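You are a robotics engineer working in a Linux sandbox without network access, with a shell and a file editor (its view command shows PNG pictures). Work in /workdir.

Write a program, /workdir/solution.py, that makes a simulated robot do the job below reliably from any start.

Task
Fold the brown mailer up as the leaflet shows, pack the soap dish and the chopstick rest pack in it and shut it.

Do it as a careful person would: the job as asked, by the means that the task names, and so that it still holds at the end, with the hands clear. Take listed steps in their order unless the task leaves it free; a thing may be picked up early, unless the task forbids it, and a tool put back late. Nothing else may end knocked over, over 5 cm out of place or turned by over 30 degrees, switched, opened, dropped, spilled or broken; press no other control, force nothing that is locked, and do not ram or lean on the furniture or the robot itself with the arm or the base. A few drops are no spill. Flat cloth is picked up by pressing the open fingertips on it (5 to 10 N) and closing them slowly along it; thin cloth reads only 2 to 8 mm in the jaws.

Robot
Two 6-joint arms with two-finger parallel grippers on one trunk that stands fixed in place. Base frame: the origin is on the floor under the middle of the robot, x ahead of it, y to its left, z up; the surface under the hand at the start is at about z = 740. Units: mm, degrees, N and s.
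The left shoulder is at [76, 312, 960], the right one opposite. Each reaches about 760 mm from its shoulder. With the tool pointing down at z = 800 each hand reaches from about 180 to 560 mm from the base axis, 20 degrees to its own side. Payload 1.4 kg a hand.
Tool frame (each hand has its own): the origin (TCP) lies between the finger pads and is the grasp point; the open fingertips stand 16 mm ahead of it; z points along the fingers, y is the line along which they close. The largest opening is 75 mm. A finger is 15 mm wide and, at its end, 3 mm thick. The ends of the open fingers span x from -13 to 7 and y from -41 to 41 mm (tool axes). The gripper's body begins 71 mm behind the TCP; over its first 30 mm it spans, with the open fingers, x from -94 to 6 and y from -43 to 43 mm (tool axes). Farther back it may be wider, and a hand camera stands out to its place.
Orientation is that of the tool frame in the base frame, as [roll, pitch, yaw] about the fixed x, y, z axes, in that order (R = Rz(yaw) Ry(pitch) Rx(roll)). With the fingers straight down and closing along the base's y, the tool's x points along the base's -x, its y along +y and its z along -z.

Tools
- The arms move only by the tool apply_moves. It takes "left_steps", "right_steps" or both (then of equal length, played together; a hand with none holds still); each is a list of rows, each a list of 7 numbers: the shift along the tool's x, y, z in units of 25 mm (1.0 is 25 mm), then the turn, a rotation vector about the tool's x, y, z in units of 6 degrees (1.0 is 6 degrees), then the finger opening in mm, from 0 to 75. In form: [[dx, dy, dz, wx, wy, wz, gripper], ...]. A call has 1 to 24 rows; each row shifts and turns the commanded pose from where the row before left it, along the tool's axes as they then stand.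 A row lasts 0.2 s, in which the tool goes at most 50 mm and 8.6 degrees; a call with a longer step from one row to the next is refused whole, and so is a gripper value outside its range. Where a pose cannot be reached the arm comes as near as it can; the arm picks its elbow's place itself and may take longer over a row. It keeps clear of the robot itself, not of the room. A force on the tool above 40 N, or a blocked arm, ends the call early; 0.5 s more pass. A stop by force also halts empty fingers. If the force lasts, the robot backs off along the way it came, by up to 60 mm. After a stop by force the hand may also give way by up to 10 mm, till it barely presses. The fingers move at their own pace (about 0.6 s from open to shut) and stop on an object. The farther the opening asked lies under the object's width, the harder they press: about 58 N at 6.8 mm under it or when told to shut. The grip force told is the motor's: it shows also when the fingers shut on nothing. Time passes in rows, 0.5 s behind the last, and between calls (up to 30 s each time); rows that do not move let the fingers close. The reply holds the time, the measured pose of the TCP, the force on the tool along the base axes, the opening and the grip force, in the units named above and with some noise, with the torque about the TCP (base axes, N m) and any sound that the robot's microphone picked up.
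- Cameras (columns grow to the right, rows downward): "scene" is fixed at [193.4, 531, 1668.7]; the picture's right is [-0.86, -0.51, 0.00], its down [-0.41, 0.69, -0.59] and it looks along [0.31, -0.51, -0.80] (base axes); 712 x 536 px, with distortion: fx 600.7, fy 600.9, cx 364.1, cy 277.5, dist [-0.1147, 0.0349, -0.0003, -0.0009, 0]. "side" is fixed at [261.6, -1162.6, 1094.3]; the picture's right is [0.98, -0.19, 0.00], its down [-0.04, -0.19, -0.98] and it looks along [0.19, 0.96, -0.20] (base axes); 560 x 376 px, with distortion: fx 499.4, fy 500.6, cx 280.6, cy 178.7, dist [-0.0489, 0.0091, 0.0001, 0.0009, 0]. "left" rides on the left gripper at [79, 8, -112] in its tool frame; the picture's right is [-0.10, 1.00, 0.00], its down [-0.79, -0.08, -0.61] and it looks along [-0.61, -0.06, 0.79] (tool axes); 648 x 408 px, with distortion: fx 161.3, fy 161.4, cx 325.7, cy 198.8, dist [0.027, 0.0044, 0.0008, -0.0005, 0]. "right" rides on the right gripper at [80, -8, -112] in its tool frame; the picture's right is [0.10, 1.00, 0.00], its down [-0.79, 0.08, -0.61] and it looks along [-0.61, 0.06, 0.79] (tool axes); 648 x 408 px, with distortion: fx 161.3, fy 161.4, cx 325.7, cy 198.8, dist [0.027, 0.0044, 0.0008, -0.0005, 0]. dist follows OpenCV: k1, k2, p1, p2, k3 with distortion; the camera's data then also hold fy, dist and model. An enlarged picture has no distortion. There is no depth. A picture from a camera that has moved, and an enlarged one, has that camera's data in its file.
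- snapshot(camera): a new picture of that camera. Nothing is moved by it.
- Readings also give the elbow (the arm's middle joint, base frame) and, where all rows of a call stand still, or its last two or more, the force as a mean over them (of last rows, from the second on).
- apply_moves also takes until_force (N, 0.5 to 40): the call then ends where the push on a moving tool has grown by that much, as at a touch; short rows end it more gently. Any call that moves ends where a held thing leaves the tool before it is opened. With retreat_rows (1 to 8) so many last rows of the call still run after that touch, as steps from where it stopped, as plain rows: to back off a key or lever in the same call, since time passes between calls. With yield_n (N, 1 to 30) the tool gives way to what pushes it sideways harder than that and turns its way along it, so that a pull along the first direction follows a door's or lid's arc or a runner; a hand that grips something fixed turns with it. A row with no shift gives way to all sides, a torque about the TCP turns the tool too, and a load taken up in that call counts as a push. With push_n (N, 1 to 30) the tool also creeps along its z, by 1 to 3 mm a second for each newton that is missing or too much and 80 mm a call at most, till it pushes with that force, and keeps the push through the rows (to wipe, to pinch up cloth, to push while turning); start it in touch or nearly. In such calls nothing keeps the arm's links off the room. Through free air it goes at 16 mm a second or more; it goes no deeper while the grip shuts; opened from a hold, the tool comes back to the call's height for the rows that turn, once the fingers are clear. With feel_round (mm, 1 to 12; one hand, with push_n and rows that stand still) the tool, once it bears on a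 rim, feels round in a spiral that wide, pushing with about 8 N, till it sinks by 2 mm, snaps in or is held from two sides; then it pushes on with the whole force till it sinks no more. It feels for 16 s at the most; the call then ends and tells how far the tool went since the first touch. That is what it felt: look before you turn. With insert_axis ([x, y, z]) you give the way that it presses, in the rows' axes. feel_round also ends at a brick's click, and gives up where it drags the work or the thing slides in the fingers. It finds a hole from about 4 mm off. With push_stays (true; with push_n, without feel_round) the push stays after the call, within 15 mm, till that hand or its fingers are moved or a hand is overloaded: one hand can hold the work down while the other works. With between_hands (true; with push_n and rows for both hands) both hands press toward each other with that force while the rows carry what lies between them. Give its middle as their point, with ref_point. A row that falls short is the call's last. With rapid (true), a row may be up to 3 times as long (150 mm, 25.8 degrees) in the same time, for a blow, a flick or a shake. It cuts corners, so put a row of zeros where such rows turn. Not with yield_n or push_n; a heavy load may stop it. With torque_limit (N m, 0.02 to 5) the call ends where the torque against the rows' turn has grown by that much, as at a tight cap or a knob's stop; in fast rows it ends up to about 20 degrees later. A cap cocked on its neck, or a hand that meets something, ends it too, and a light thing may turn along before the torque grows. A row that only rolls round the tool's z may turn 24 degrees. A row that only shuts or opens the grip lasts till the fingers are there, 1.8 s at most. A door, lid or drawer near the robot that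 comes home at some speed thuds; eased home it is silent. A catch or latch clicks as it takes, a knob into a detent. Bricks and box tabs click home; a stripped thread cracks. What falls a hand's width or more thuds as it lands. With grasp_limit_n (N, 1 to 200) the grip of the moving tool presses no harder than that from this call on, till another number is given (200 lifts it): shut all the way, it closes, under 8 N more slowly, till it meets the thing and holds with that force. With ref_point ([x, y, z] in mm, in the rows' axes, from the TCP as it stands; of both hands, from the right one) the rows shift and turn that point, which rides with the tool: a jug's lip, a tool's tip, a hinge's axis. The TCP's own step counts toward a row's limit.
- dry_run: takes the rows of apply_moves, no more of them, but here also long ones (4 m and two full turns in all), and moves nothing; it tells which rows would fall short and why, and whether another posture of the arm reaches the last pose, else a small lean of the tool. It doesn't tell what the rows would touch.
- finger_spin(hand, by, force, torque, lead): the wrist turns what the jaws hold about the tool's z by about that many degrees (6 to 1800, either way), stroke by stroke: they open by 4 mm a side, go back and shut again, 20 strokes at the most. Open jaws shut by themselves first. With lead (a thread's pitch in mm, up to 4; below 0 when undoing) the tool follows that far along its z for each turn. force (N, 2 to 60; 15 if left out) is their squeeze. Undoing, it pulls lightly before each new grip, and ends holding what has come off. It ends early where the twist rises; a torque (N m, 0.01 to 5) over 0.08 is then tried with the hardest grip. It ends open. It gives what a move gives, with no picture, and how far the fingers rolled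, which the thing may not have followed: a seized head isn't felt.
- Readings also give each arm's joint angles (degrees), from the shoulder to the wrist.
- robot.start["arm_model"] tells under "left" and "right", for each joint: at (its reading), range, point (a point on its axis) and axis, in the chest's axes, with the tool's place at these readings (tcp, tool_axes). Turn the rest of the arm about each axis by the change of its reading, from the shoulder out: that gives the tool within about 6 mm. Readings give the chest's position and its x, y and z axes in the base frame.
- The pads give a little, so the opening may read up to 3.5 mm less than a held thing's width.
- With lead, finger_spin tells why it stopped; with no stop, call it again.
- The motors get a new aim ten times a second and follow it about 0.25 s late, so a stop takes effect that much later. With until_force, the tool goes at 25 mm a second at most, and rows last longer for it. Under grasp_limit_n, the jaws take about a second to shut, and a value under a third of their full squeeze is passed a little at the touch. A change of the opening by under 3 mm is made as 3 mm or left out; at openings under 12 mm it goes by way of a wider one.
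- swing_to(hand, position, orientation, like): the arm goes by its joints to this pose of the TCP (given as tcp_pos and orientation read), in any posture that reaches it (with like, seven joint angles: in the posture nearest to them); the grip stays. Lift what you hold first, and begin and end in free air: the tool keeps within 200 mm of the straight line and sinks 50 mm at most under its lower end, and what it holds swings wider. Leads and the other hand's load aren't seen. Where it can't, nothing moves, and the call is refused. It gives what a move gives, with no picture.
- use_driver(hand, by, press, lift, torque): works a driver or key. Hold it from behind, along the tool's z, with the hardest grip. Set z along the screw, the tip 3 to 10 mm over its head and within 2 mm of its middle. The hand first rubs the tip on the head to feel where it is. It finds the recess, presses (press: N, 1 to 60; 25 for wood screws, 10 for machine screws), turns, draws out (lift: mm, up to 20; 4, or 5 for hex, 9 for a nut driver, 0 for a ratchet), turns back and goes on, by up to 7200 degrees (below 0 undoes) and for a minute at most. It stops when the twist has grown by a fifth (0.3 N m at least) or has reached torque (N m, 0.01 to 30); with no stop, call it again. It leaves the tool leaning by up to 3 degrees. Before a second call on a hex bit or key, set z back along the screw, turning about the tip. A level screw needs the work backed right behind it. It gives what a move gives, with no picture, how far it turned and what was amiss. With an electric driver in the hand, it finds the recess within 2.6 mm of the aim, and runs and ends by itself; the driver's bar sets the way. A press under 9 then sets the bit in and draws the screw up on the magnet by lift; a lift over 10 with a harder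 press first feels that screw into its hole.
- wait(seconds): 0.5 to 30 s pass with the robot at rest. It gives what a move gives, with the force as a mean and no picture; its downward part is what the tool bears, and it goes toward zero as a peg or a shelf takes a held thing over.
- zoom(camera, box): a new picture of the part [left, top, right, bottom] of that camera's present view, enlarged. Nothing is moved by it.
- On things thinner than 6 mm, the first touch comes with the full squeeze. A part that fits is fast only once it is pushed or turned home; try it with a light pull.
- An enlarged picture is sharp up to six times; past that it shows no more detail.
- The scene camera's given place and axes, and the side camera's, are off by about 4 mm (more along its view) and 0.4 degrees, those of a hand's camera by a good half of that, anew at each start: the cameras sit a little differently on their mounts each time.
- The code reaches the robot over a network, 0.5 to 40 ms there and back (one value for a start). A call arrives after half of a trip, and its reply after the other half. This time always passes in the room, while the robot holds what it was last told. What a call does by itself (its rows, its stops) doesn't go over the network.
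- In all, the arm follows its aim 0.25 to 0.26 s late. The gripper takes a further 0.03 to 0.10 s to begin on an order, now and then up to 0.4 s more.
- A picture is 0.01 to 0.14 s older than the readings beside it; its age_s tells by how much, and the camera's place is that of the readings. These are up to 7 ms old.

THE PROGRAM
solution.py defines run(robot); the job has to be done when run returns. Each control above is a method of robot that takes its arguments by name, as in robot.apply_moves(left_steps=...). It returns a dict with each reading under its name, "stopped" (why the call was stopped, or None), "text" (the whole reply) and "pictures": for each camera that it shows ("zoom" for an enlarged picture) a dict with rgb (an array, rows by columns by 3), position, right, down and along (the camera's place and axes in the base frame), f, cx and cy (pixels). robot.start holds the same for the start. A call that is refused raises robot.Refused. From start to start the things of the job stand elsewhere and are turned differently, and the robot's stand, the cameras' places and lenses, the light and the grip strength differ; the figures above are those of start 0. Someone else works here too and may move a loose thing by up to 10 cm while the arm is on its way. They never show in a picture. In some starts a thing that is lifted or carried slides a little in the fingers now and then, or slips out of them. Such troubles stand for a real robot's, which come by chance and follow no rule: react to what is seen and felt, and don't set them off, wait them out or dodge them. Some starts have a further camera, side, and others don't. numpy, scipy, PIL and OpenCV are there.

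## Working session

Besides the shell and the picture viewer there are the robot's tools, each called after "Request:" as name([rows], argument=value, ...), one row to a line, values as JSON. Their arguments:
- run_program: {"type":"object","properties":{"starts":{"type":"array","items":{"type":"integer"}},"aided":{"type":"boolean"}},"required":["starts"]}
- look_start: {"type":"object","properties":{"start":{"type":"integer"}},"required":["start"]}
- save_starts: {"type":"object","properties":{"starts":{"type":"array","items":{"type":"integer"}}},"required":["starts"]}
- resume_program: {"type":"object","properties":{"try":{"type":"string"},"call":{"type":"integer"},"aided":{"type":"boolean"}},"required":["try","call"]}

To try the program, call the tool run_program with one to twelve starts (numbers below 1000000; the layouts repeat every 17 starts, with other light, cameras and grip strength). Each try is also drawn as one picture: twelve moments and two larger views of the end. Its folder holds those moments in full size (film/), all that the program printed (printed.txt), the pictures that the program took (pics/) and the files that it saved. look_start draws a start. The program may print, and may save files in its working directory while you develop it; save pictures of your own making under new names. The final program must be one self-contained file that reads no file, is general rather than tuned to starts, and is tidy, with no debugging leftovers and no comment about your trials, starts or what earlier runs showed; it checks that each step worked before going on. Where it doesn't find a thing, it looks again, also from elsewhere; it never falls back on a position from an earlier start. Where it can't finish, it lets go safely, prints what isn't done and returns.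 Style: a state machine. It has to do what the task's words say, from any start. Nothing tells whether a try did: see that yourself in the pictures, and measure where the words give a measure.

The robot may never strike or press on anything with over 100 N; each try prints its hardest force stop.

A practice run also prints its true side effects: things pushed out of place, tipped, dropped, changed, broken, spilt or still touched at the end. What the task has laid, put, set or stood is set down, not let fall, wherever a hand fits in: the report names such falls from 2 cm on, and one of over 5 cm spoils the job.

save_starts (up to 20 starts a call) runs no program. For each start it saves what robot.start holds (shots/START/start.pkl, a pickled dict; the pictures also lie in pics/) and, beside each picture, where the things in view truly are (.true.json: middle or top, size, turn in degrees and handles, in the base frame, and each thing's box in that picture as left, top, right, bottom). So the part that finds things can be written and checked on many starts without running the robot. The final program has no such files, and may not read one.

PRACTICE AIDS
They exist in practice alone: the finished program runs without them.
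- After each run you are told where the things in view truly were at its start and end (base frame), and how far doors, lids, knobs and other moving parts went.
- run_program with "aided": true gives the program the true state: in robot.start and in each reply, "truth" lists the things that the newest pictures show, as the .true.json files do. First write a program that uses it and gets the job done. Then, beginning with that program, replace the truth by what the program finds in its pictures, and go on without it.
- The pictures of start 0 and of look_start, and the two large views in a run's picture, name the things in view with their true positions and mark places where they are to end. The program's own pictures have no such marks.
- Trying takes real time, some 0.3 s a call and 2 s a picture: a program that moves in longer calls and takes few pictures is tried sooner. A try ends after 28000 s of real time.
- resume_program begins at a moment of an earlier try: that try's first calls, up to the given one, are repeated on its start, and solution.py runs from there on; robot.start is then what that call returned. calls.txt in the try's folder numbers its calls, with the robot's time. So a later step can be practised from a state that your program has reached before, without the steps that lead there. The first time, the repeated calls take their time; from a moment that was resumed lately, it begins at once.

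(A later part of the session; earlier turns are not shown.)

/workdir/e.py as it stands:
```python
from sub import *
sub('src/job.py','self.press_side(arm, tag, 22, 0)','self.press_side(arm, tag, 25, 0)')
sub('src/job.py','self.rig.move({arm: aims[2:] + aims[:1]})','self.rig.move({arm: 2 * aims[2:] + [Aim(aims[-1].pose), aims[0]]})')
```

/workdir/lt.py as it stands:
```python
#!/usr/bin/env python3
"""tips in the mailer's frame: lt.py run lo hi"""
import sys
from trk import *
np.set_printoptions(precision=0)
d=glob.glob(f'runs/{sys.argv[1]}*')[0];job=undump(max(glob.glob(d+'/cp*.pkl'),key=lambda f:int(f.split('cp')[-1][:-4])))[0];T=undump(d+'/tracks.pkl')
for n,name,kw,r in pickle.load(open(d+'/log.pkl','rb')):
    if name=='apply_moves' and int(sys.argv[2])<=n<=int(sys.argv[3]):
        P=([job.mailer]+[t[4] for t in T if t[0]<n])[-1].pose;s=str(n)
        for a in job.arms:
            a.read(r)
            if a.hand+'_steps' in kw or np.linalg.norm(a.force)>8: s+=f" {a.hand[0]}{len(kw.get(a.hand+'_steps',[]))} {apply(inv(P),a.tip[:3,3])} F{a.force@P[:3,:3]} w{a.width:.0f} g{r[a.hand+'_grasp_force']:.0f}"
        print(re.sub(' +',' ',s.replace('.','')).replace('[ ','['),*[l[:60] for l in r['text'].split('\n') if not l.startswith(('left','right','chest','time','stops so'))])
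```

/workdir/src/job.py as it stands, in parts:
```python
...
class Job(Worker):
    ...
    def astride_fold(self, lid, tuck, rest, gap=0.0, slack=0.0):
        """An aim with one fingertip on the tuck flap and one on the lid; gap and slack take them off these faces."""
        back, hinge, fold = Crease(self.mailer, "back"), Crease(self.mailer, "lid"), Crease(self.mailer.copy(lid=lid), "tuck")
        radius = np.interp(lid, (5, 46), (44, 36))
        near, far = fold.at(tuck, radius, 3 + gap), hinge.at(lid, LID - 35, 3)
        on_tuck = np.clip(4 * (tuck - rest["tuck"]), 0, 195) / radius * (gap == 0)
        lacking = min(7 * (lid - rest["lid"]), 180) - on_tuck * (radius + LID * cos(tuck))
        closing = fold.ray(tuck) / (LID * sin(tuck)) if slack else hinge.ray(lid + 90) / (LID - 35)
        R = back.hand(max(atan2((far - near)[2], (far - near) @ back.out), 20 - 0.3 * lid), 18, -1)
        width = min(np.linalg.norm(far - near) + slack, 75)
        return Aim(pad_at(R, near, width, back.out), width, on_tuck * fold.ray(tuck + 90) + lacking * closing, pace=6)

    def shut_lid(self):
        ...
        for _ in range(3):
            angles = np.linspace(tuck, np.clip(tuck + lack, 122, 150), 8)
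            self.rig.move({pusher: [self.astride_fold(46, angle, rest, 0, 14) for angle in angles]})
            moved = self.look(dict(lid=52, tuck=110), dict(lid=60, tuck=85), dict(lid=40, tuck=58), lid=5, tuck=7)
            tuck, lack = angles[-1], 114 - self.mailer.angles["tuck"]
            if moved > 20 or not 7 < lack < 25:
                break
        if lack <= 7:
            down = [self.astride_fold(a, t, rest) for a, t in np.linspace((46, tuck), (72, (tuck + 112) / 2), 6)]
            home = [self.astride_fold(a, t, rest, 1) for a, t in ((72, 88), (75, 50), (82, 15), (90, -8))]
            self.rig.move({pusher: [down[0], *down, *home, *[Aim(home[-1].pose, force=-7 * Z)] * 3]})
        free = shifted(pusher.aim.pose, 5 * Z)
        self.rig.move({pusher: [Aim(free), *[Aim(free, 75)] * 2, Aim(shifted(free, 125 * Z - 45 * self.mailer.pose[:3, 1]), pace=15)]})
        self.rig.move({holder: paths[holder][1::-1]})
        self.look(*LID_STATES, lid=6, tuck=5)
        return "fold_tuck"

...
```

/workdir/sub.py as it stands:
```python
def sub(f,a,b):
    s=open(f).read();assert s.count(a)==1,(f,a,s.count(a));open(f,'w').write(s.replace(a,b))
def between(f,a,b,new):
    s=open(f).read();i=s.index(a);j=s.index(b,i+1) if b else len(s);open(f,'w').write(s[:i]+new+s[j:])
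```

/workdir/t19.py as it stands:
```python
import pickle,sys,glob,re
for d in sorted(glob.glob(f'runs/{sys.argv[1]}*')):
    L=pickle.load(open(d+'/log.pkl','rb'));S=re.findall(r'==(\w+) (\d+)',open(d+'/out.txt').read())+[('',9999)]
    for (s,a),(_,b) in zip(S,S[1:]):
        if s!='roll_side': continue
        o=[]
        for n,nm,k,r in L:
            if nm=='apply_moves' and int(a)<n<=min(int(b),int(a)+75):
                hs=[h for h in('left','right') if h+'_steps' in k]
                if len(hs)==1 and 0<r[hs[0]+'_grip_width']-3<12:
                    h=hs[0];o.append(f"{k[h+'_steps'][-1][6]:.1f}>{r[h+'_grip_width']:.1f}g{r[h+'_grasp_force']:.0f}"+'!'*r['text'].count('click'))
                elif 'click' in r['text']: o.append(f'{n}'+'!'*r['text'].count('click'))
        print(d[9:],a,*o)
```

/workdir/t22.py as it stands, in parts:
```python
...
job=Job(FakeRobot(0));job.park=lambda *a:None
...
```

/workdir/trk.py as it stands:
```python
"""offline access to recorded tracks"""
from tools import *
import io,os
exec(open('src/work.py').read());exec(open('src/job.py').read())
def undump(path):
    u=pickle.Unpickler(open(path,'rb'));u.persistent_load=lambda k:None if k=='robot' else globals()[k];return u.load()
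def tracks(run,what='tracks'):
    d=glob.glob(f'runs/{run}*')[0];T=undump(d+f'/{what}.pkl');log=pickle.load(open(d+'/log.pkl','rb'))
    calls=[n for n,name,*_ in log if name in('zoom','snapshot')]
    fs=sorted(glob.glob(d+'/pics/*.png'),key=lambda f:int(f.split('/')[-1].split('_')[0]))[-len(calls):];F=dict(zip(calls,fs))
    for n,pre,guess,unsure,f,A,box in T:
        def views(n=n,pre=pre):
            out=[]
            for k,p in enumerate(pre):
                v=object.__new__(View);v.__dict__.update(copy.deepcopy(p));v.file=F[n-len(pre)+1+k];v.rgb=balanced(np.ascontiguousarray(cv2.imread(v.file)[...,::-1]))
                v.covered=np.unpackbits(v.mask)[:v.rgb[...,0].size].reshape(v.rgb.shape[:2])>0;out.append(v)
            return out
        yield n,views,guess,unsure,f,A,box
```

```bash
cd /workdir && python3 - <<'E'
from sub import *
J='src/job.py'
sub(J,'np.interp(lid, (5, 46), (44, 36))','np.interp(lid, (5, 46, 72, 80), (45, 36, 35, 26))')
sub(J,'''[self.astride_fold(a, t, rest) for a, t in np.linspace((46, tuck), (72, (tuck + 112) / 2), 6)]''','''[self.astride_fold(a, t, rest) for a, t in (*np.linspace((46, tuck), (72, (tuck + 106) / 2), 6), (75, 98))]''')
sub(J,'((72, 88), (75, 50), (82, 15), (90, -8))','((78, 82), (81, 45), (84, 10), (90, -8))')
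E
python3 t22.py shut; python3 mk.py all
```

```text
shut 15 13 10 | 
```

Request:
run_program(starts=[1,4,6,7,10,3], aided=true)

```text
start 1: the program ran to its end; ended at 841 s after 669 calls; force stops 0; side effects: none; picture: runs/073_start1/film.png
truly, at the start (base frame, mm): brown mailer middle [334.0, 83.0, 741.0], turned -93.0 degrees; soap dish middle [587.0, 351.0, 749.0], turned -81.0 degrees; brown mailer inside top [338.0, 83.0, 743.0], turned -93.0 degrees; chopstick rest pack middle [560.0, -179.0, 748.0], turned 108.0 degrees; brown mailer left inner wall middle [342.0, 278.0, 741.0], turned to 0.0 degrees (shut 90.0, open 0.0); brown mailer left wall top middle [341.0, 245.0, 741.0], turned to 0.0 degrees (shut 90.0, open 0.0); brown mailer right inner wall middle [325.0, -111.0, 741.0], turned to 0.0 degrees (shut 90.0, open 0.0); brown mailer left front ear middle [253.0, 207.0, 741.0], turned to -0.0 degrees (shut 90.0, open 0.0); brown mailer left outer wall middle [339.0, 212.0, 741.0], turned to -0.0 degrees (shut 90.0, open 0.0); brown mailer right wall top middle [327.0, -79.0, 741.0], turned to 0.0 degrees (shut 90.0, open 0.0); brown mailer right outer wall middle [328.0, -45.0, 741.0], turned to -0.0 degrees (shut 90.0, open 0.0); brown mailer left back ear middle [425.0, 200.0, 741.0], turned to 0.0 degrees (shut 90.0, open 0.0); brown mailer right front ear middle [242.0, -33.0, 741.0], turned to -0.0 degrees (shut 90.0, open 0.0)
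truly, at the end (base frame, mm): brown mailer middle [402.0, -2.0, 741.0], turned -90.0 degrees; brown mailer inside top [406.0, -2.0, 743.0], turned -90.0 degrees; chopstick rest pack middle [415.0, -35.0, 751.0], turned 0.0 degrees; brown mailer right wall top middle [403.0, -97.0, 801.0], turned to 91.8 degrees (shut 90.0, open 0.0); brown mailer right front ear middle [370.0, -98.0, 771.0], turned to 89.5 degrees (shut 90.0, open 0.0); brown mailer left wall top middle [401.0, 93.0, 801.0], turned to 92.8 degrees (shut 90.0, open 0.0); brown mailer right outer wall middle [403.0, -101.0, 772.0], turned to 89.5 degrees (shut 90.0, open 0.0); brown mailer left front ear middle [369.0, 93.0, 771.0], turned to 89.6 degrees (shut 90.0, open 0.0); brown mailer right inner wall middle [403.0, -94.0, 772.0], turned to 87.5 degrees (shut 90.0, open 0.0); brown mailer left outer wall middle [401.0, 96.0, 772.0], turned to 89.6 degrees (shut 90.0, open 0.0); brown mailer right lid wing middle [403.0, -89.0, 777.0], turned to 91.3 degrees (shut 90.0, open 0.0); brown mailer left inner wall middle [401.0, 89.0, 772.0], turned to 86.5 degrees (shut 90.0, open 0.0); brown mailer left lid wing middle [402.0, 84.0, 777.0], turned to 91.9 degrees (shut 90.0, open 0.0); brown mailer right back ear middle [434.0, -97.0, 770.0], turned to 89.5 degrees (shut 90.0, open 0.0); brown mailer left back ear middle [433.0, 93.0, 770.0], turned to 89.6 degrees (shut 90.0, open 0.0); brown mailer front wall middle [344.0, -3.0, 771.0], turned to 89.2 degrees (shut 90.0, open 0.0)
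truly, parts that move: brown mailer left inner wall turns from 90 (shut) to 0 (open) degrees: 0 at the start, 0 to 108 on the way, 86.5 at the end; brown mailer left wall top turns from 90 (shut) to 0 (open) degrees: 0 at the start, -0.9 to 98.1 on the way, 92.8 at the end; brown mailer right inner wall turns from 90 (shut) to 0 (open) degrees: 0 at the start, 0 to 107.1 on the way, 87.5 at the end; brown mailer left front ear turns from 90 (shut) to 0 (open) degrees: -0 at the start, -30.7 to 170.4 on the way, 89.6 at the end; brown mailer left outer wall turns from 90 (shut) to 0 (open) degrees: -0 at the start, -0.1 to 90.6 on the way, 89.6 at the end; brown mailer right wall top turns from 90 (shut) to 0 (open) degrees: 0 at the start, -0.6 to 98.1 on the way, 91.8 at the end; brown mailer right outer wall turns from 90 (shut) to 0 (open) degrees: -0 at the start, -0.1 to 90.6 on the way, 89.5 at the end; brown mailer left back ear turns from 90 (shut) to 0 (open) degrees: 0 at the start, -60.8 to 164.3 on the way, 89.6 at the end
real 1220 ==None 669

start 4: the program ran to its end; ended at 890 s after 715 calls; force stops 0; side effects: none; picture: runs/073_start4/film.png
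truly, at the start (base frame, mm): brown mailer middle [433.0, 59.0, 741.0], turned 116.0 degrees; soap dish middle [397.0, 378.0, 749.0], turned -150.0 degrees; brown mailer inside top [430.0, 57.0, 743.0], turned 116.0 degrees; chopstick rest pack middle [367.0, -222.0, 748.0], turned -32.0 degrees; brown mailer left lid wing middle [325.0, -116.0, 741.0], turned to 0.0 degrees (shut 90.0, open 0.0); brown mailer lid middle [278.0, -18.0, 741.0], turned to -0.0 degrees (shut 90.0, open 0.0); brown mailer left back ear middle [409.0, -87.0, 741.0], turned to 0.0 degrees (shut 90.0, open 0.0); brown mailer back wall middle [355.0, 20.0, 741.0], turned to -0.0 degrees (shut 90.0, open 0.0); brown mailer tuck flap middle [204.0, -54.0, 741.0], turned to -0.0 degrees (shut 90.0, open 0.0); brown mailer right inner wall middle [348.0, 234.0, 741.0], turned to 0.0 degrees (shut 90.0, open 0.0); brown mailer right wall top middle [362.0, 204.0, 741.0], turned to 0.0 degrees (shut 90.0, open 0.0); brown mailer left outer wall middle [490.0, -56.0, 741.0], turned to -0.0 degrees (shut 90.0, open 0.0); brown mailer right outer wall middle [377.0, 174.0, 741.0], turned to -0.0 degrees (shut 90.0, open 0.0); brown mailer left wall top middle [505.0, -86.0, 741.0], turned to 0.0 degrees (shut 90.0, open 0.0); brown mailer right back ear middle [303.0, 129.0, 741.0], turned to 0.0 degrees (shut 90.0, open 0.0); brown mailer right lid wing middle [229.0, 80.0, 741.0], turned to 0.0 degrees (shut 90.0, open 0.0)
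truly, at the end (base frame, mm): brown mailer middle [414.0, 0.0, 741.0], turned -91.0 degrees; soap dish middle [410.0, 37.0, 752.0], turned -179.0 degrees; brown mailer inside top [418.0, 0.0, 743.0], turned -91.0 degrees; chopstick rest pack middle [420.0, -32.0, 751.0], turned -1.0 degrees; brown mailer right wall top middle [413.0, -95.0, 801.0], turned to 92.7 degrees (shut 90.0, open 0.0); brown mailer left wall top middle [415.0, 96.0, 801.0], turned to 92.8 degrees (shut 90.0, open 0.0); brown mailer right front ear middle [381.0, -94.0, 771.0], turned to 89.5 degrees (shut 90.0, open 0.0); brown mailer left front ear middle [383.0, 96.0, 771.0], turned to 90.0 degrees (shut 90.0, open 0.0); brown mailer right outer wall middle [413.0, -98.0, 772.0], turned to 89.6 degrees (shut 90.0, open 0.0); brown mailer left outer wall middle [415.0, 99.0, 772.0], turned to 89.6 degrees (shut 90.0, open 0.0); brown mailer right inner wall middle [413.0, -91.0, 772.0], turned to 86.6 degrees (shut 90.0, open 0.0); brown mailer right lid wing middle [414.0, -86.0, 777.0], turned to 91.6 degrees (shut 90.0, open 0.0); brown mailer left inner wall middle [415.0, 92.0, 772.0], turned to 86.5 degrees (shut 90.0, open 0.0); brown mailer left lid wing middle [415.0, 87.0, 777.0], turned to 91.9 degrees (shut 90.0, open 0.0); brown mailer right back ear middle [445.0, -95.0, 770.0], turned to 89.5 degrees (shut 90.0, open 0.0); brown mailer left back ear middle [447.0, 95.0, 770.0], turned to 90.1 degrees (shut 90.0, open 0.0)
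truly, parts that move: brown mailer left lid wing turns from 90 (shut) to 0 (open) degrees: 0 at the start, -0.1 to 164.9 on the way, 91.9 at the end; brown mailer lid turns from 90 (shut) to 0 (open) degrees: -0 at the start, -49.3 to 91.1 on the way, 91.1 at the end; brown mailer left back ear turns from 90 (shut) to 0 (open) degrees: 0 at the start, -61.1 to 168.1 on the way, 90.1 at the end; brown mailer back wall turns from 90 (shut) to 0 (open) degrees: -0 at the start, -0 to 157.1 on the way, 91.2 at the end; brown mailer tuck flap turns from 90 (shut) to 0 (open) degrees: -0 at the start, -0 to 110.1 on the way, 88.5 at the end; brown mailer right inner wall turns from 90 (shut) to 0 (open) degrees: 0 at the start, 0 to 111.1 on the way, 86.6 at the end; brown mailer right wall top turns from 90 (shut) to 0 (open) degrees: 0 at the start, 0 to 98.7 on the way, 92.7 at the end; brown mailer left outer wall turns from 90 (shut) to 0 (open) degrees: -0 at the start, -0 to 90.6 on the way, 89.6 at the end
real 1321 ==None 715

start 6: the program ran to its end; ended at 763 s after 621 calls; force stops 5, the hardest at 49 N; side effects: post box right inner is still touched; picture: runs/073_start6/film.png
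truly, at the start (base frame, mm): brown mailer middle [457.0, 9.0, 741.0], turned -79.0 degrees; soap dish middle [542.0, 333.0, 749.0], turned 177.0 degrees; brown mailer inside top [461.0, 10.0, 743.0], turned -79.0 degrees; chopstick rest pack middle [400.0, -314.0, 748.0], turned 81.0 degrees; brown mailer right front ear middle [395.0, -125.0, 741.0], turned to -0.0 degrees (shut 90.0, open 0.0); brown mailer front wall middle [371.0, -7.0, 741.0], turned to 0.0 degrees (shut 90.0, open 0.0); brown mailer right outer wall middle [481.0, -117.0, 741.0], turned to -0.0 degrees (shut 90.0, open 0.0); brown mailer right wall top middle [487.0, -150.0, 741.0], turned to 0.0 degrees (shut 90.0, open 0.0); brown mailer right inner wall middle [493.0, -182.0, 741.0], turned to 0.0 degrees (shut 90.0, open 0.0); brown mailer left front ear middle [350.0, 111.0, 741.0], turned to -0.0 degrees (shut 90.0, open 0.0); brown mailer right back ear middle [564.0, -93.0, 741.0], turned to 0.0 degrees (shut 90.0, open 0.0); brown mailer back wall middle [543.0, 26.0, 741.0], turned to -0.0 degrees (shut 90.0, open 0.0); brown mailer left outer wall middle [433.0, 135.0, 741.0], turned to -0.0 degrees (shut 90.0, open 0.0); brown mailer left wall top middle [426.0, 168.0, 741.0], turned to 0.0 degrees (shut 90.0, open 0.0); brown mailer left inner wall middle [420.0, 200.0, 741.0], turned to 0.0 degrees (shut 90.0, open 0.0); brown mailer right lid wing middle [648.0, -65.0, 741.0], turned to 0.0 degrees (shut 90.0, open 0.0)
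truly, at the end (base frame, mm): brown mailer middle [408.0, 4.0, 741.0], turned -90.0 degrees; soap dish middle [381.0, 467.0, 749.0], turned -179.0 degrees; brown mailer inside top [412.0, 4.0, 743.0], turned -90.0 degrees; chopstick rest pack middle [381.0, -463.0, 748.0], turned -1.0 degrees; brown mailer right wall top middle [408.0, -112.0, 802.0], turned to 45.5 degrees (shut 90.0, open 0.0); brown mailer right inner wall middle [408.0, -81.0, 799.0], turned to 72.8 degrees (shut 90.0, open 0.0); brown mailer right outer wall middle [408.0, -104.0, 770.0], turned to 71.7 degrees (shut 90.0, open 0.0); brown mailer front wall middle [351.0, 4.0, 771.0], turned to 91.0 degrees (shut 90.0, open 0.0); brown mailer right front ear middle [375.0, -84.0, 770.0], turned to 107.0 degrees (shut 90.0, open 0.0); brown mailer right back ear middle [441.0, -91.0, 771.0], turned to 89.9 degrees (shut 90.0, open 0.0); brown mailer back wall middle [466.0, 4.0, 772.0], turned to 88.5 degrees (shut 90.0, open 0.0); brown mailer left outer wall middle [408.0, 132.0, 742.0], turned to 0.1 degrees (shut 90.0, open 0.0); brown mailer left front ear middle [345.0, 123.0, 770.0], turned to -14.9 degrees (shut 90.0, open 0.0); brown mailer right lid wing middle [490.0, -105.0, 853.0], turned to -0.0 degrees (shut 90.0, open 0.0); brown mailer left back ear middle [480.0, 120.0, 770.0], turned to -32.7 degrees (shut 90.0, open 0.0); brown mailer left wall top middle [408.0, 166.0, 742.0], turned to 0.0 degrees (shut 90.0, open 0.0)
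truly, parts that move: brown mailer right front ear turns from 90 (shut) to 0 (open) degrees: -0 at the start, -31.2 to 171.2 on the way, 107 at the end; brown mailer front wall turns from 90 (shut) to 0 (open) degrees: 0 at the start, 0 to 149.2 on the way, 91 at the end; brown mailer right outer wall turns from 90 (shut) to 0 (open) degrees: -0 at the start, -0 to 90.7 on the way, 71.7 at the end; brown mailer right wall top turns from 90 (shut) to 0 (open) degrees: 0 at the start, -1.5 to 100.3 on the way, 45.5 at the end; brown mailer right inner wall turns from 90 (shut) to 0 (open) degrees: 0 at the start, 0 to 122.1 on the way, 72.8 at the end; brown mailer left front ear turns from 90 (shut) to 0 (open) degrees: -0 at the start, -31.2 to -0 on the way, -14.9 at the end; brown mailer right back ear turns from 90 (shut) to 0 (open) degrees: 0 at the start, -61 to 167.5 on the way, 89.9 at the end; brown mailer back wall turns from 90 (shut) to 0 (open) degrees: -0 at the start, -0 to 157.1 on the way, 88.5 at the end
real 1123 ==recover 621

start 7: the program ran to its end; ended at 956 s after 789 calls; force stops 0; side effects: none; picture: runs/073_start7/film.png
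truly, at the start (base frame, mm): brown mailer middle [425.0, 58.0, 741.0], turned -51.0 degrees; soap dish middle [485.0, 368.0, 749.0], turned 174.0 degrees; brown mailer inside top [428.0, 60.0, 743.0], turned -51.0 degrees; chopstick rest pack middle [447.0, -270.0, 748.0], turned 27.0 degrees; brown mailer left outer wall middle [344.0, 157.0, 741.0], turned to -0.0 degrees (shut 90.0, open 0.0); brown mailer left wall top middle [323.0, 183.0, 741.0], turned to 0.0 degrees (shut 90.0, open 0.0); brown mailer left front ear middle [283.0, 97.0, 741.0], turned to -0.0 degrees (shut 90.0, open 0.0); brown mailer left inner wall middle [303.0, 209.0, 741.0], turned to 0.0 degrees (shut 90.0, open 0.0); brown mailer front wall middle [357.0, 3.0, 741.0], turned to 0.0 degrees (shut 90.0, open 0.0); brown mailer left back ear middle [417.0, 205.0, 741.0], turned to 0.0 degrees (shut 90.0, open 0.0); brown mailer right front ear middle [434.0, -90.0, 741.0], turned to -0.0 degrees (shut 90.0, open 0.0); brown mailer back wall middle [493.0, 113.0, 741.0], turned to -0.0 degrees (shut 90.0, open 0.0); brown mailer left lid wing middle [492.0, 252.0, 741.0], turned to 0.0 degrees (shut 90.0, open 0.0); brown mailer right outer wall middle [506.0, -42.0, 741.0], turned to -0.0 degrees (shut 90.0, open 0.0); brown mailer lid middle [560.0, 167.0, 741.0], turned to -0.0 degrees (shut 90.0, open 0.0); brown mailer right wall top middle [527.0, -68.0, 741.0], turned to 0.0 degrees (shut 90.0, open 0.0)
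truly, at the end (base frame, mm): brown mailer middle [454.0, 186.0, 741.0], turned -81.0 degrees; soap dish middle [452.0, 223.0, 752.0], turned -173.0 degrees; brown mailer inside top [458.0, 186.0, 743.0], turned -81.0 degrees; chopstick rest pack middle [469.0, 151.0, 751.0], turned 7.0 degrees; brown mailer left lid wing middle [469.0, 278.0, 856.0], turned to 85.0 degrees (shut 90.0, open 0.0); brown mailer left wall top middle [439.0, 280.0, 802.0], turned to 81.7 degrees (shut 90.0, open 0.0); brown mailer left front ear middle [408.0, 274.0, 770.0], turned to 89.9 degrees (shut 90.0, open 0.0); brown mailer left outer wall middle [439.0, 283.0, 772.0], turned to 89.6 degrees (shut 90.0, open 0.0); brown mailer left inner wall middle [440.0, 276.0, 773.0], turned to 97.6 degrees (shut 90.0, open 0.0); brown mailer left back ear middle [471.0, 284.0, 770.0], turned to 89.7 degrees (shut 90.0, open 0.0); brown mailer tuck flap middle [476.0, 189.0, 926.0], turned to 52.6 degrees (shut 90.0, open 0.0); brown mailer front wall middle [397.0, 177.0, 771.0], turned to 89.9 degrees (shut 90.0, open 0.0); brown mailer lid middle [505.0, 193.0, 857.0], turned to 5.8 degrees (shut 90.0, open 0.0); brown mailer back wall middle [511.0, 194.0, 772.0], turned to 90.2 degrees (shut 90.0, open 0.0); brown mailer right lid wing middle [496.0, 104.0, 856.0], turned to 89.4 degrees (shut 90.0, open 0.0); brown mailer right wall top middle [468.0, 91.0, 802.0], turned to 85.5 degrees (shut 90.0, open 0.0)
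truly, parts that move: brown mailer left outer wall turns from 90 (shut) to 0 (open) degrees: -0 at the start, -0.1 to 90.6 on the way, 89.6 at the end; brown mailer left wall top turns from 90 (shut) to 0 (open) degrees: 0 at the start, 0 to 98.1 on the way, 81.7 at the end; brown mailer left front ear turns from 90 (shut) to 0 (open) degrees: -0 at the start, -19.3 to 170.6 on the way, 89.9 at the end; brown mailer left inner wall turns from 90 (shut) to 0 (open) degrees: 0 at the start, 0 to 111.6 on the way, 97.6 at the end; brown mailer front wall turns from 90 (shut) to 0 (open) degrees: 0 at the start, 0 to 145 on the way, 89.9 at the end; brown mailer left back ear turns from 90 (shut) to 0 (open) degrees: 0 at the start, -54.9 to 159.1 on the way, 89.7 at the end; brown mailer right front ear turns from 90 (shut) to 0 (open) degrees: -0 at the start, -19.3 to 171.9 on the way, 89.5 at the end; brown mailer back wall turns from 90 (shut) to 0 (open) degrees: -0 at the start, -0 to 155.2 on the way, 90.2 at the end
real 1454 ==recover 789

start 10: the program ran to its end; ended at 873 s after 711 calls; force stops 0; side effects: none; picture: runs/073_start10/film.png
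truly, at the start (base frame, mm): brown mailer middle [461.0, -67.0, 741.0], turned -70.0 degrees; soap dish middle [615.0, 306.0, 749.0], turned 15.0 degrees; brown mailer inside top [465.0, -66.0, 743.0], turned -70.0 degrees; chopstick rest pack middle [368.0, -409.0, 748.0], turned -168.0 degrees; brown mailer front wall middle [380.0, -98.0, 741.0], turned to 0.0 degrees (shut 90.0, open 0.0); brown mailer right front ear middle [423.0, -210.0, 741.0], turned to -0.0 degrees (shut 90.0, open 0.0); brown mailer left front ear middle [339.0, 16.0, 741.0], turned to -0.0 degrees (shut 90.0, open 0.0); brown mailer right outer wall middle [506.0, -187.0, 741.0], turned to -0.0 degrees (shut 90.0, open 0.0); brown mailer right wall top middle [518.0, -219.0, 741.0], turned to 0.0 degrees (shut 90.0, open 0.0); brown mailer right inner wall middle [529.0, -249.0, 741.0], turned to 0.0 degrees (shut 90.0, open 0.0); brown mailer left outer wall middle [416.0, 53.0, 741.0], turned to -0.0 degrees (shut 90.0, open 0.0); brown mailer left wall top middle [405.0, 85.0, 741.0], turned to 0.0 degrees (shut 90.0, open 0.0); brown mailer back wall middle [543.0, -36.0, 741.0], turned to -0.0 degrees (shut 90.0, open 0.0); brown mailer right back ear middle [584.0, -150.0, 741.0], turned to 0.0 degrees (shut 90.0, open 0.0); brown mailer left inner wall middle [393.0, 115.0, 741.0], turned to 0.0 degrees (shut 90.0, open 0.0); brown mailer left back ear middle [500.0, 76.0, 741.0], turned to 0.0 degrees (shut 90.0, open 0.0)
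truly, at the end (base frame, mm): brown mailer middle [410.0, -6.0, 741.0], turned -89.0 degrees; soap dish middle [408.0, 26.0, 752.0], turned 0.0 degrees; brown mailer inside top [414.0, -6.0, 743.0], turned -89.0 degrees; chopstick rest pack middle [419.0, -39.0, 751.0], turned -179.0 degrees; brown mailer right wall top middle [413.0, -101.0, 801.0], turned to 92.1 degrees (shut 90.0, open 0.0); brown mailer left wall top middle [408.0, 89.0, 801.0], turned to 92.7 degrees (shut 90.0, open 0.0); brown mailer right front ear middle [380.0, -102.0, 771.0], turned to 89.6 degrees (shut 90.0, open 0.0); brown mailer left front ear middle [376.0, 88.0, 771.0], turned to 90.0 degrees (shut 90.0, open 0.0); brown mailer right outer wall middle [413.0, -105.0, 772.0], turned to 89.6 degrees (shut 90.0, open 0.0); brown mailer left outer wall middle [408.0, 92.0, 772.0], turned to 89.6 degrees (shut 90.0, open 0.0); brown mailer right inner wall middle [413.0, -97.0, 772.0], turned to 87.2 degrees (shut 90.0, open 0.0); brown mailer left inner wall middle [408.0, 85.0, 772.0], turned to 86.6 degrees (shut 90.0, open 0.0); brown mailer right lid wing middle [413.0, -91.0, 777.0], turned to 94.1 degrees (shut 90.0, open 0.0); brown mailer left lid wing middle [409.0, 80.0, 777.0], turned to 93.1 degrees (shut 90.0, open 0.0); brown mailer left back ear middle [440.0, 90.0, 770.0], turned to 90.1 degrees (shut 90.0, open 0.0); brown mailer right back ear middle [444.0, -100.0, 770.0], turned to 89.5 degrees (shut 90.0, open 0.0)
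truly, parts that move: brown mailer front wall turns from 90 (shut) to 0 (open) degrees: 0 at the start, 0 to 148.8 on the way, 89.2 at the end; brown mailer right front ear turns from 90 (shut) to 0 (open) degrees: -0 at the start, -29.4 to 172 on the way, 89.6 at the end; brown mailer left front ear turns from 90 (shut) to 0 (open) degrees: -0 at the start, -29.4 to 171 on the way, 90 at the end; brown mailer right outer wall turns from 90 (shut) to 0 (open) degrees: -0 at the start, -0.1 to 90.7 on the way, 89.6 at the end; brown mailer right wall top turns from 90 (shut) to 0 (open) degrees: 0 at the start, -0.5 to 97.9 on the way, 92.1 at the end; brown mailer right inner wall turns from 90 (shut) to 0 (open) degrees: 0 at the start, 0 to 109.6 on the way, 87.2 at the end; brown mailer left outer wall turns from 90 (shut) to 0 (open) degrees: -0 at the start, -0.1 to 90.6 on the way, 89.6 at the end; brown mailer left wall top turns from 90 (shut) to 0 (open) degrees: 0 at the start, -1 to 98.1 on the way, 92.7 at the end
real 1270 ==None 711

start 3: the program ran to its end; ended at 894 s after 722 calls; force stops 0; side effects: none; picture: runs/073_start3/film.png
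truly, at the start (base frame, mm): brown mailer middle [331.0, 100.0, 741.0], turned -117.0 degrees; soap dish middle [352.0, 438.0, 749.0], turned -134.0 degrees; brown mailer inside top [335.0, 99.0, 743.0], turned -117.0 degrees; chopstick rest pack middle [265.0, -170.0, 748.0], turned -35.0 degrees; brown mailer right outer wall middle [272.0, -14.0, 741.0], turned to -0.0 degrees (shut 90.0, open 0.0); brown mailer right wall top middle [257.0, -43.0, 741.0], turned to 0.0 degrees (shut 90.0, open 0.0); brown mailer left front ear middle [310.0, 247.0, 741.0], turned to -0.0 degrees (shut 90.0, open 0.0); brown mailer right inner wall middle [242.0, -72.0, 741.0], turned to 0.0 degrees (shut 90.0, open 0.0); brown mailer right front ear middle [199.0, 33.0, 741.0], turned to -0.0 degrees (shut 90.0, open 0.0); brown mailer right back ear middle [352.0, -46.0, 741.0], turned to 0.0 degrees (shut 90.0, open 0.0); brown mailer left outer wall middle [391.0, 214.0, 741.0], turned to -0.0 degrees (shut 90.0, open 0.0); brown mailer left wall top middle [406.0, 244.0, 741.0], turned to 0.0 degrees (shut 90.0, open 0.0); brown mailer left inner wall middle [421.0, 273.0, 741.0], turned to 0.0 degrees (shut 90.0, open 0.0); brown mailer front wall middle [254.0, 141.0, 741.0], turned to 0.0 degrees (shut 90.0, open 0.0); brown mailer back wall middle [409.0, 60.0, 741.0], turned to -0.0 degrees (shut 90.0, open 0.0); brown mailer right lid wing middle [436.0, -77.0, 741.0], turned to 0.0 degrees (shut 90.0, open 0.0)
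truly, at the end (base frame, mm): brown mailer middle [400.0, -1.0, 741.0], turned -91.0 degrees; soap dish middle [400.0, 28.0, 752.0], turned 178.0 degrees; brown mailer inside top [404.0, -1.0, 743.0], turned -91.0 degrees; chopstick rest pack middle [411.0, -40.0, 751.0], turned -2.0 degrees; brown mailer right wall top middle [399.0, -97.0, 801.0], turned to 92.7 degrees (shut 90.0, open 0.0); brown mailer left wall top middle [401.0, 94.0, 801.0], turned to 93.5 degrees (shut 90.0, open 0.0); brown mailer right front ear middle [367.0, -96.0, 770.0], turned to 89.5 degrees (shut 90.0, open 0.0); brown mailer left front ear middle [369.0, 94.0, 770.0], turned to 89.6 degrees (shut 90.0, open 0.0); brown mailer right outer wall middle [399.0, -100.0, 772.0], turned to 89.6 degrees (shut 90.0, open 0.0); brown mailer left outer wall middle [401.0, 97.0, 772.0], turned to 89.6 degrees (shut 90.0, open 0.0); brown mailer right inner wall middle [399.0, -93.0, 772.0], turned to 86.6 degrees (shut 90.0, open 0.0); brown mailer left inner wall middle [401.0, 90.0, 772.0], turned to 85.8 degrees (shut 90.0, open 0.0); brown mailer right lid wing middle [400.0, -87.0, 777.0], turned to 92.8 degrees (shut 90.0, open 0.0); brown mailer left lid wing middle [402.0, 83.0, 777.0], turned to 96.1 degrees (shut 90.0, open 0.0); brown mailer right back ear middle [430.0, -97.0, 770.0], turned to 89.5 degrees (shut 90.0, open 0.0); brown mailer left back ear middle [433.0, 93.0, 770.0], turned to 89.6 degrees (shut 90.0, open 0.0)
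truly, parts that move: brown mailer right outer wall turns from 90 (shut) to 0 (open) degrees: -0 at the start, -0 to 90.6 on the way, 89.6 at the end; brown mailer right wall top turns from 90 (shut) to 0 (open) degrees: 0 at the start, -0.1 to 97.9 on the way, 92.7 at the end; brown mailer left front ear turns from 90 (shut) to 0 (open) degrees: -0 at the start, -30.4 to 170.7 on the way, 89.6 at the end; brown mailer right inner wall turns from 90 (shut) to 0 (open) degrees: 0 at the start, 0 to 105.9 on the way, 86.6 at the end; brown mailer right front ear turns from 90 (shut) to 0 (open) degrees: -0 at the start, -30.4 to 172 on the way, 89.5 at the end; brown mailer right back ear turns from 90 (shut) to 0 (open) degrees: 0 at the start, -60.9 to 159.4 on the way, 89.5 at the end; brown mailer left outer wall turns from 90 (shut) to 0 (open) degrees: -0 at the start, -0.1 to 90.7 on the way, 89.6 at the end; brown mailer left wall top turns from 90 (shut) to 0 (open) degrees: 0 at the start, -0.3 to 98.1 on the way, 93.5 at the end
real 1310 ==None 722
```

```bash
cd /workdir && ./q
```

```text
## 073_start1 END None 669 lid=91 topR=92 topL=93
<pack 515> [518] soap None .20/.00
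## 073_start10 END None 711 lid=91 topR=92 topL=93
(lift_edges 144 x6) | <raise_walls 235> [263] feR:-25/-14
## 073_start3 END None 722 lid=91 topR=93 topL=94
(lift_edges 103 x8) | <raise_walls 225> [254] feL:-25/-15
## 073_start4 END None 715 lid=91 topR=93 topL=93
<raise_walls 197> [226] feL:-25/-15 wingL:17/-0 lid:-51/-22 beR:-20/-33 tuck:37/20 | <place_box 226> [232] wingL:-53/-0 lid:-52/-22 wingR:12/-0 tuck:103/20 | [238] wingL:-53/-0 lid:-51/-22 wingR:12/-0 tuck:103/20 | [244] wingL:13/-0 lid:-50/-22 tuck:103/20 | [249] wingL:13/-0 lid:-49/-22 wingR:57/-0 tuck:103/20 | <lift_side 249> [255] lid:-50/-22 wingR:57/-0 tuck:104/20 | [265] wingL:14/-0 lid:-49/-22 wingR:57/-0 tuck:105/20 | <fold_ears 265> [270] lid:-49/-22 wingR:57/-0 | [282] lid:-49/-22 wingR:57/-0 | [287] lid:-49/-22 | [299] lid:-49/-22 | <roll_side 360> [389] kneeR:148/179 | <seat_side 389> [395] kneeR:148/179 | <pack 554> [557] soap None
## 073_start6 END recover 621 lid=-22 topR=28 topL=None
(lift_edges 143 x5) | <roll_side 456> ! 470 stopped in row 2 (right hand): the force on the tool passed its limit at 43 N | TROUBLE 470 stopped in row 2 (right hand): the force on the tool passed its limit roll_side:1612 hold_and_push:1325 | <roll_side 483> ! 496 stopped in row 2 (right hand): the force on the tool passed its limit at 49 N | TROUBLE 496 stopped in row 2 (right hand): the force on the tool passed its limit roll_side:1612 hold_and_push:1325 | <roll_side 519> ! 533 stopped in row 1 (right hand): the force on the tool passed its limit at 49 N | TROUBLE 533 stopped in row 1 (right hand): the force on the tool passed its limit roll_side:1612 hold_and_push:1325 | <roll_side 574> ! 587 stopped in row 1 (right hand): the force on the tool passed its limit at 46 N | TROUBLE 587 stopped in row 1 (right hand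): the force on the tool passed its limit roll_side:1612 hold_and_push:1325 | <roll_side 610> ! 621 stopped in row 9 (right hand): the force on the tool passed its limit at 40 N | TROUBLE 621 stopped in row 9 (right hand): the force on the tool passed its limit roll_side:1612 hold_and_push:1323
## 073_start7 END recover 789 lid=6 topR=86 topL=80
<raise_walls 174> ! 195 the right forearm leant on something, up to 6 N | <raise_side 442> [475] feL:104/94 | <pack 528> [534] chop None .27/.00 .21/.33 .21/.00 | <shut_lid 651> [667] wingL:123/85 lid:89/19 wingR:109/90 tuck:103/55 | [672] wingL:123/85 lid:90/22 wingR:109/90 tuck:103/56 | [677] wingL:123/85 lid:90/25 wingR:109/90 tuck:103/58 | [683] wingL:123/85 lid:87/6 wingR:110/90 tuck:87/52 | <press_lid 683> [688] wingL:123/85 wingR:110/90 | [698] wingL:123/85 lid:82/8 wingR:107/90 tuck:90/69 | TROUBLE 713 the mailer is not to be seen as expected press_lid:1785 approach:1112 | <recover 713> [730] wingL:123/85 lid:85/6 wingR:110/89 tuck:90/53 | ... | <press_lid 785> [789] wingL:123/85 lid:87/6 wingR:110/89 tuck:89/53 | TROUBLE 789 the right hand cannot reach [422. 181. 836.] press_lid:1785 approach:1111
```

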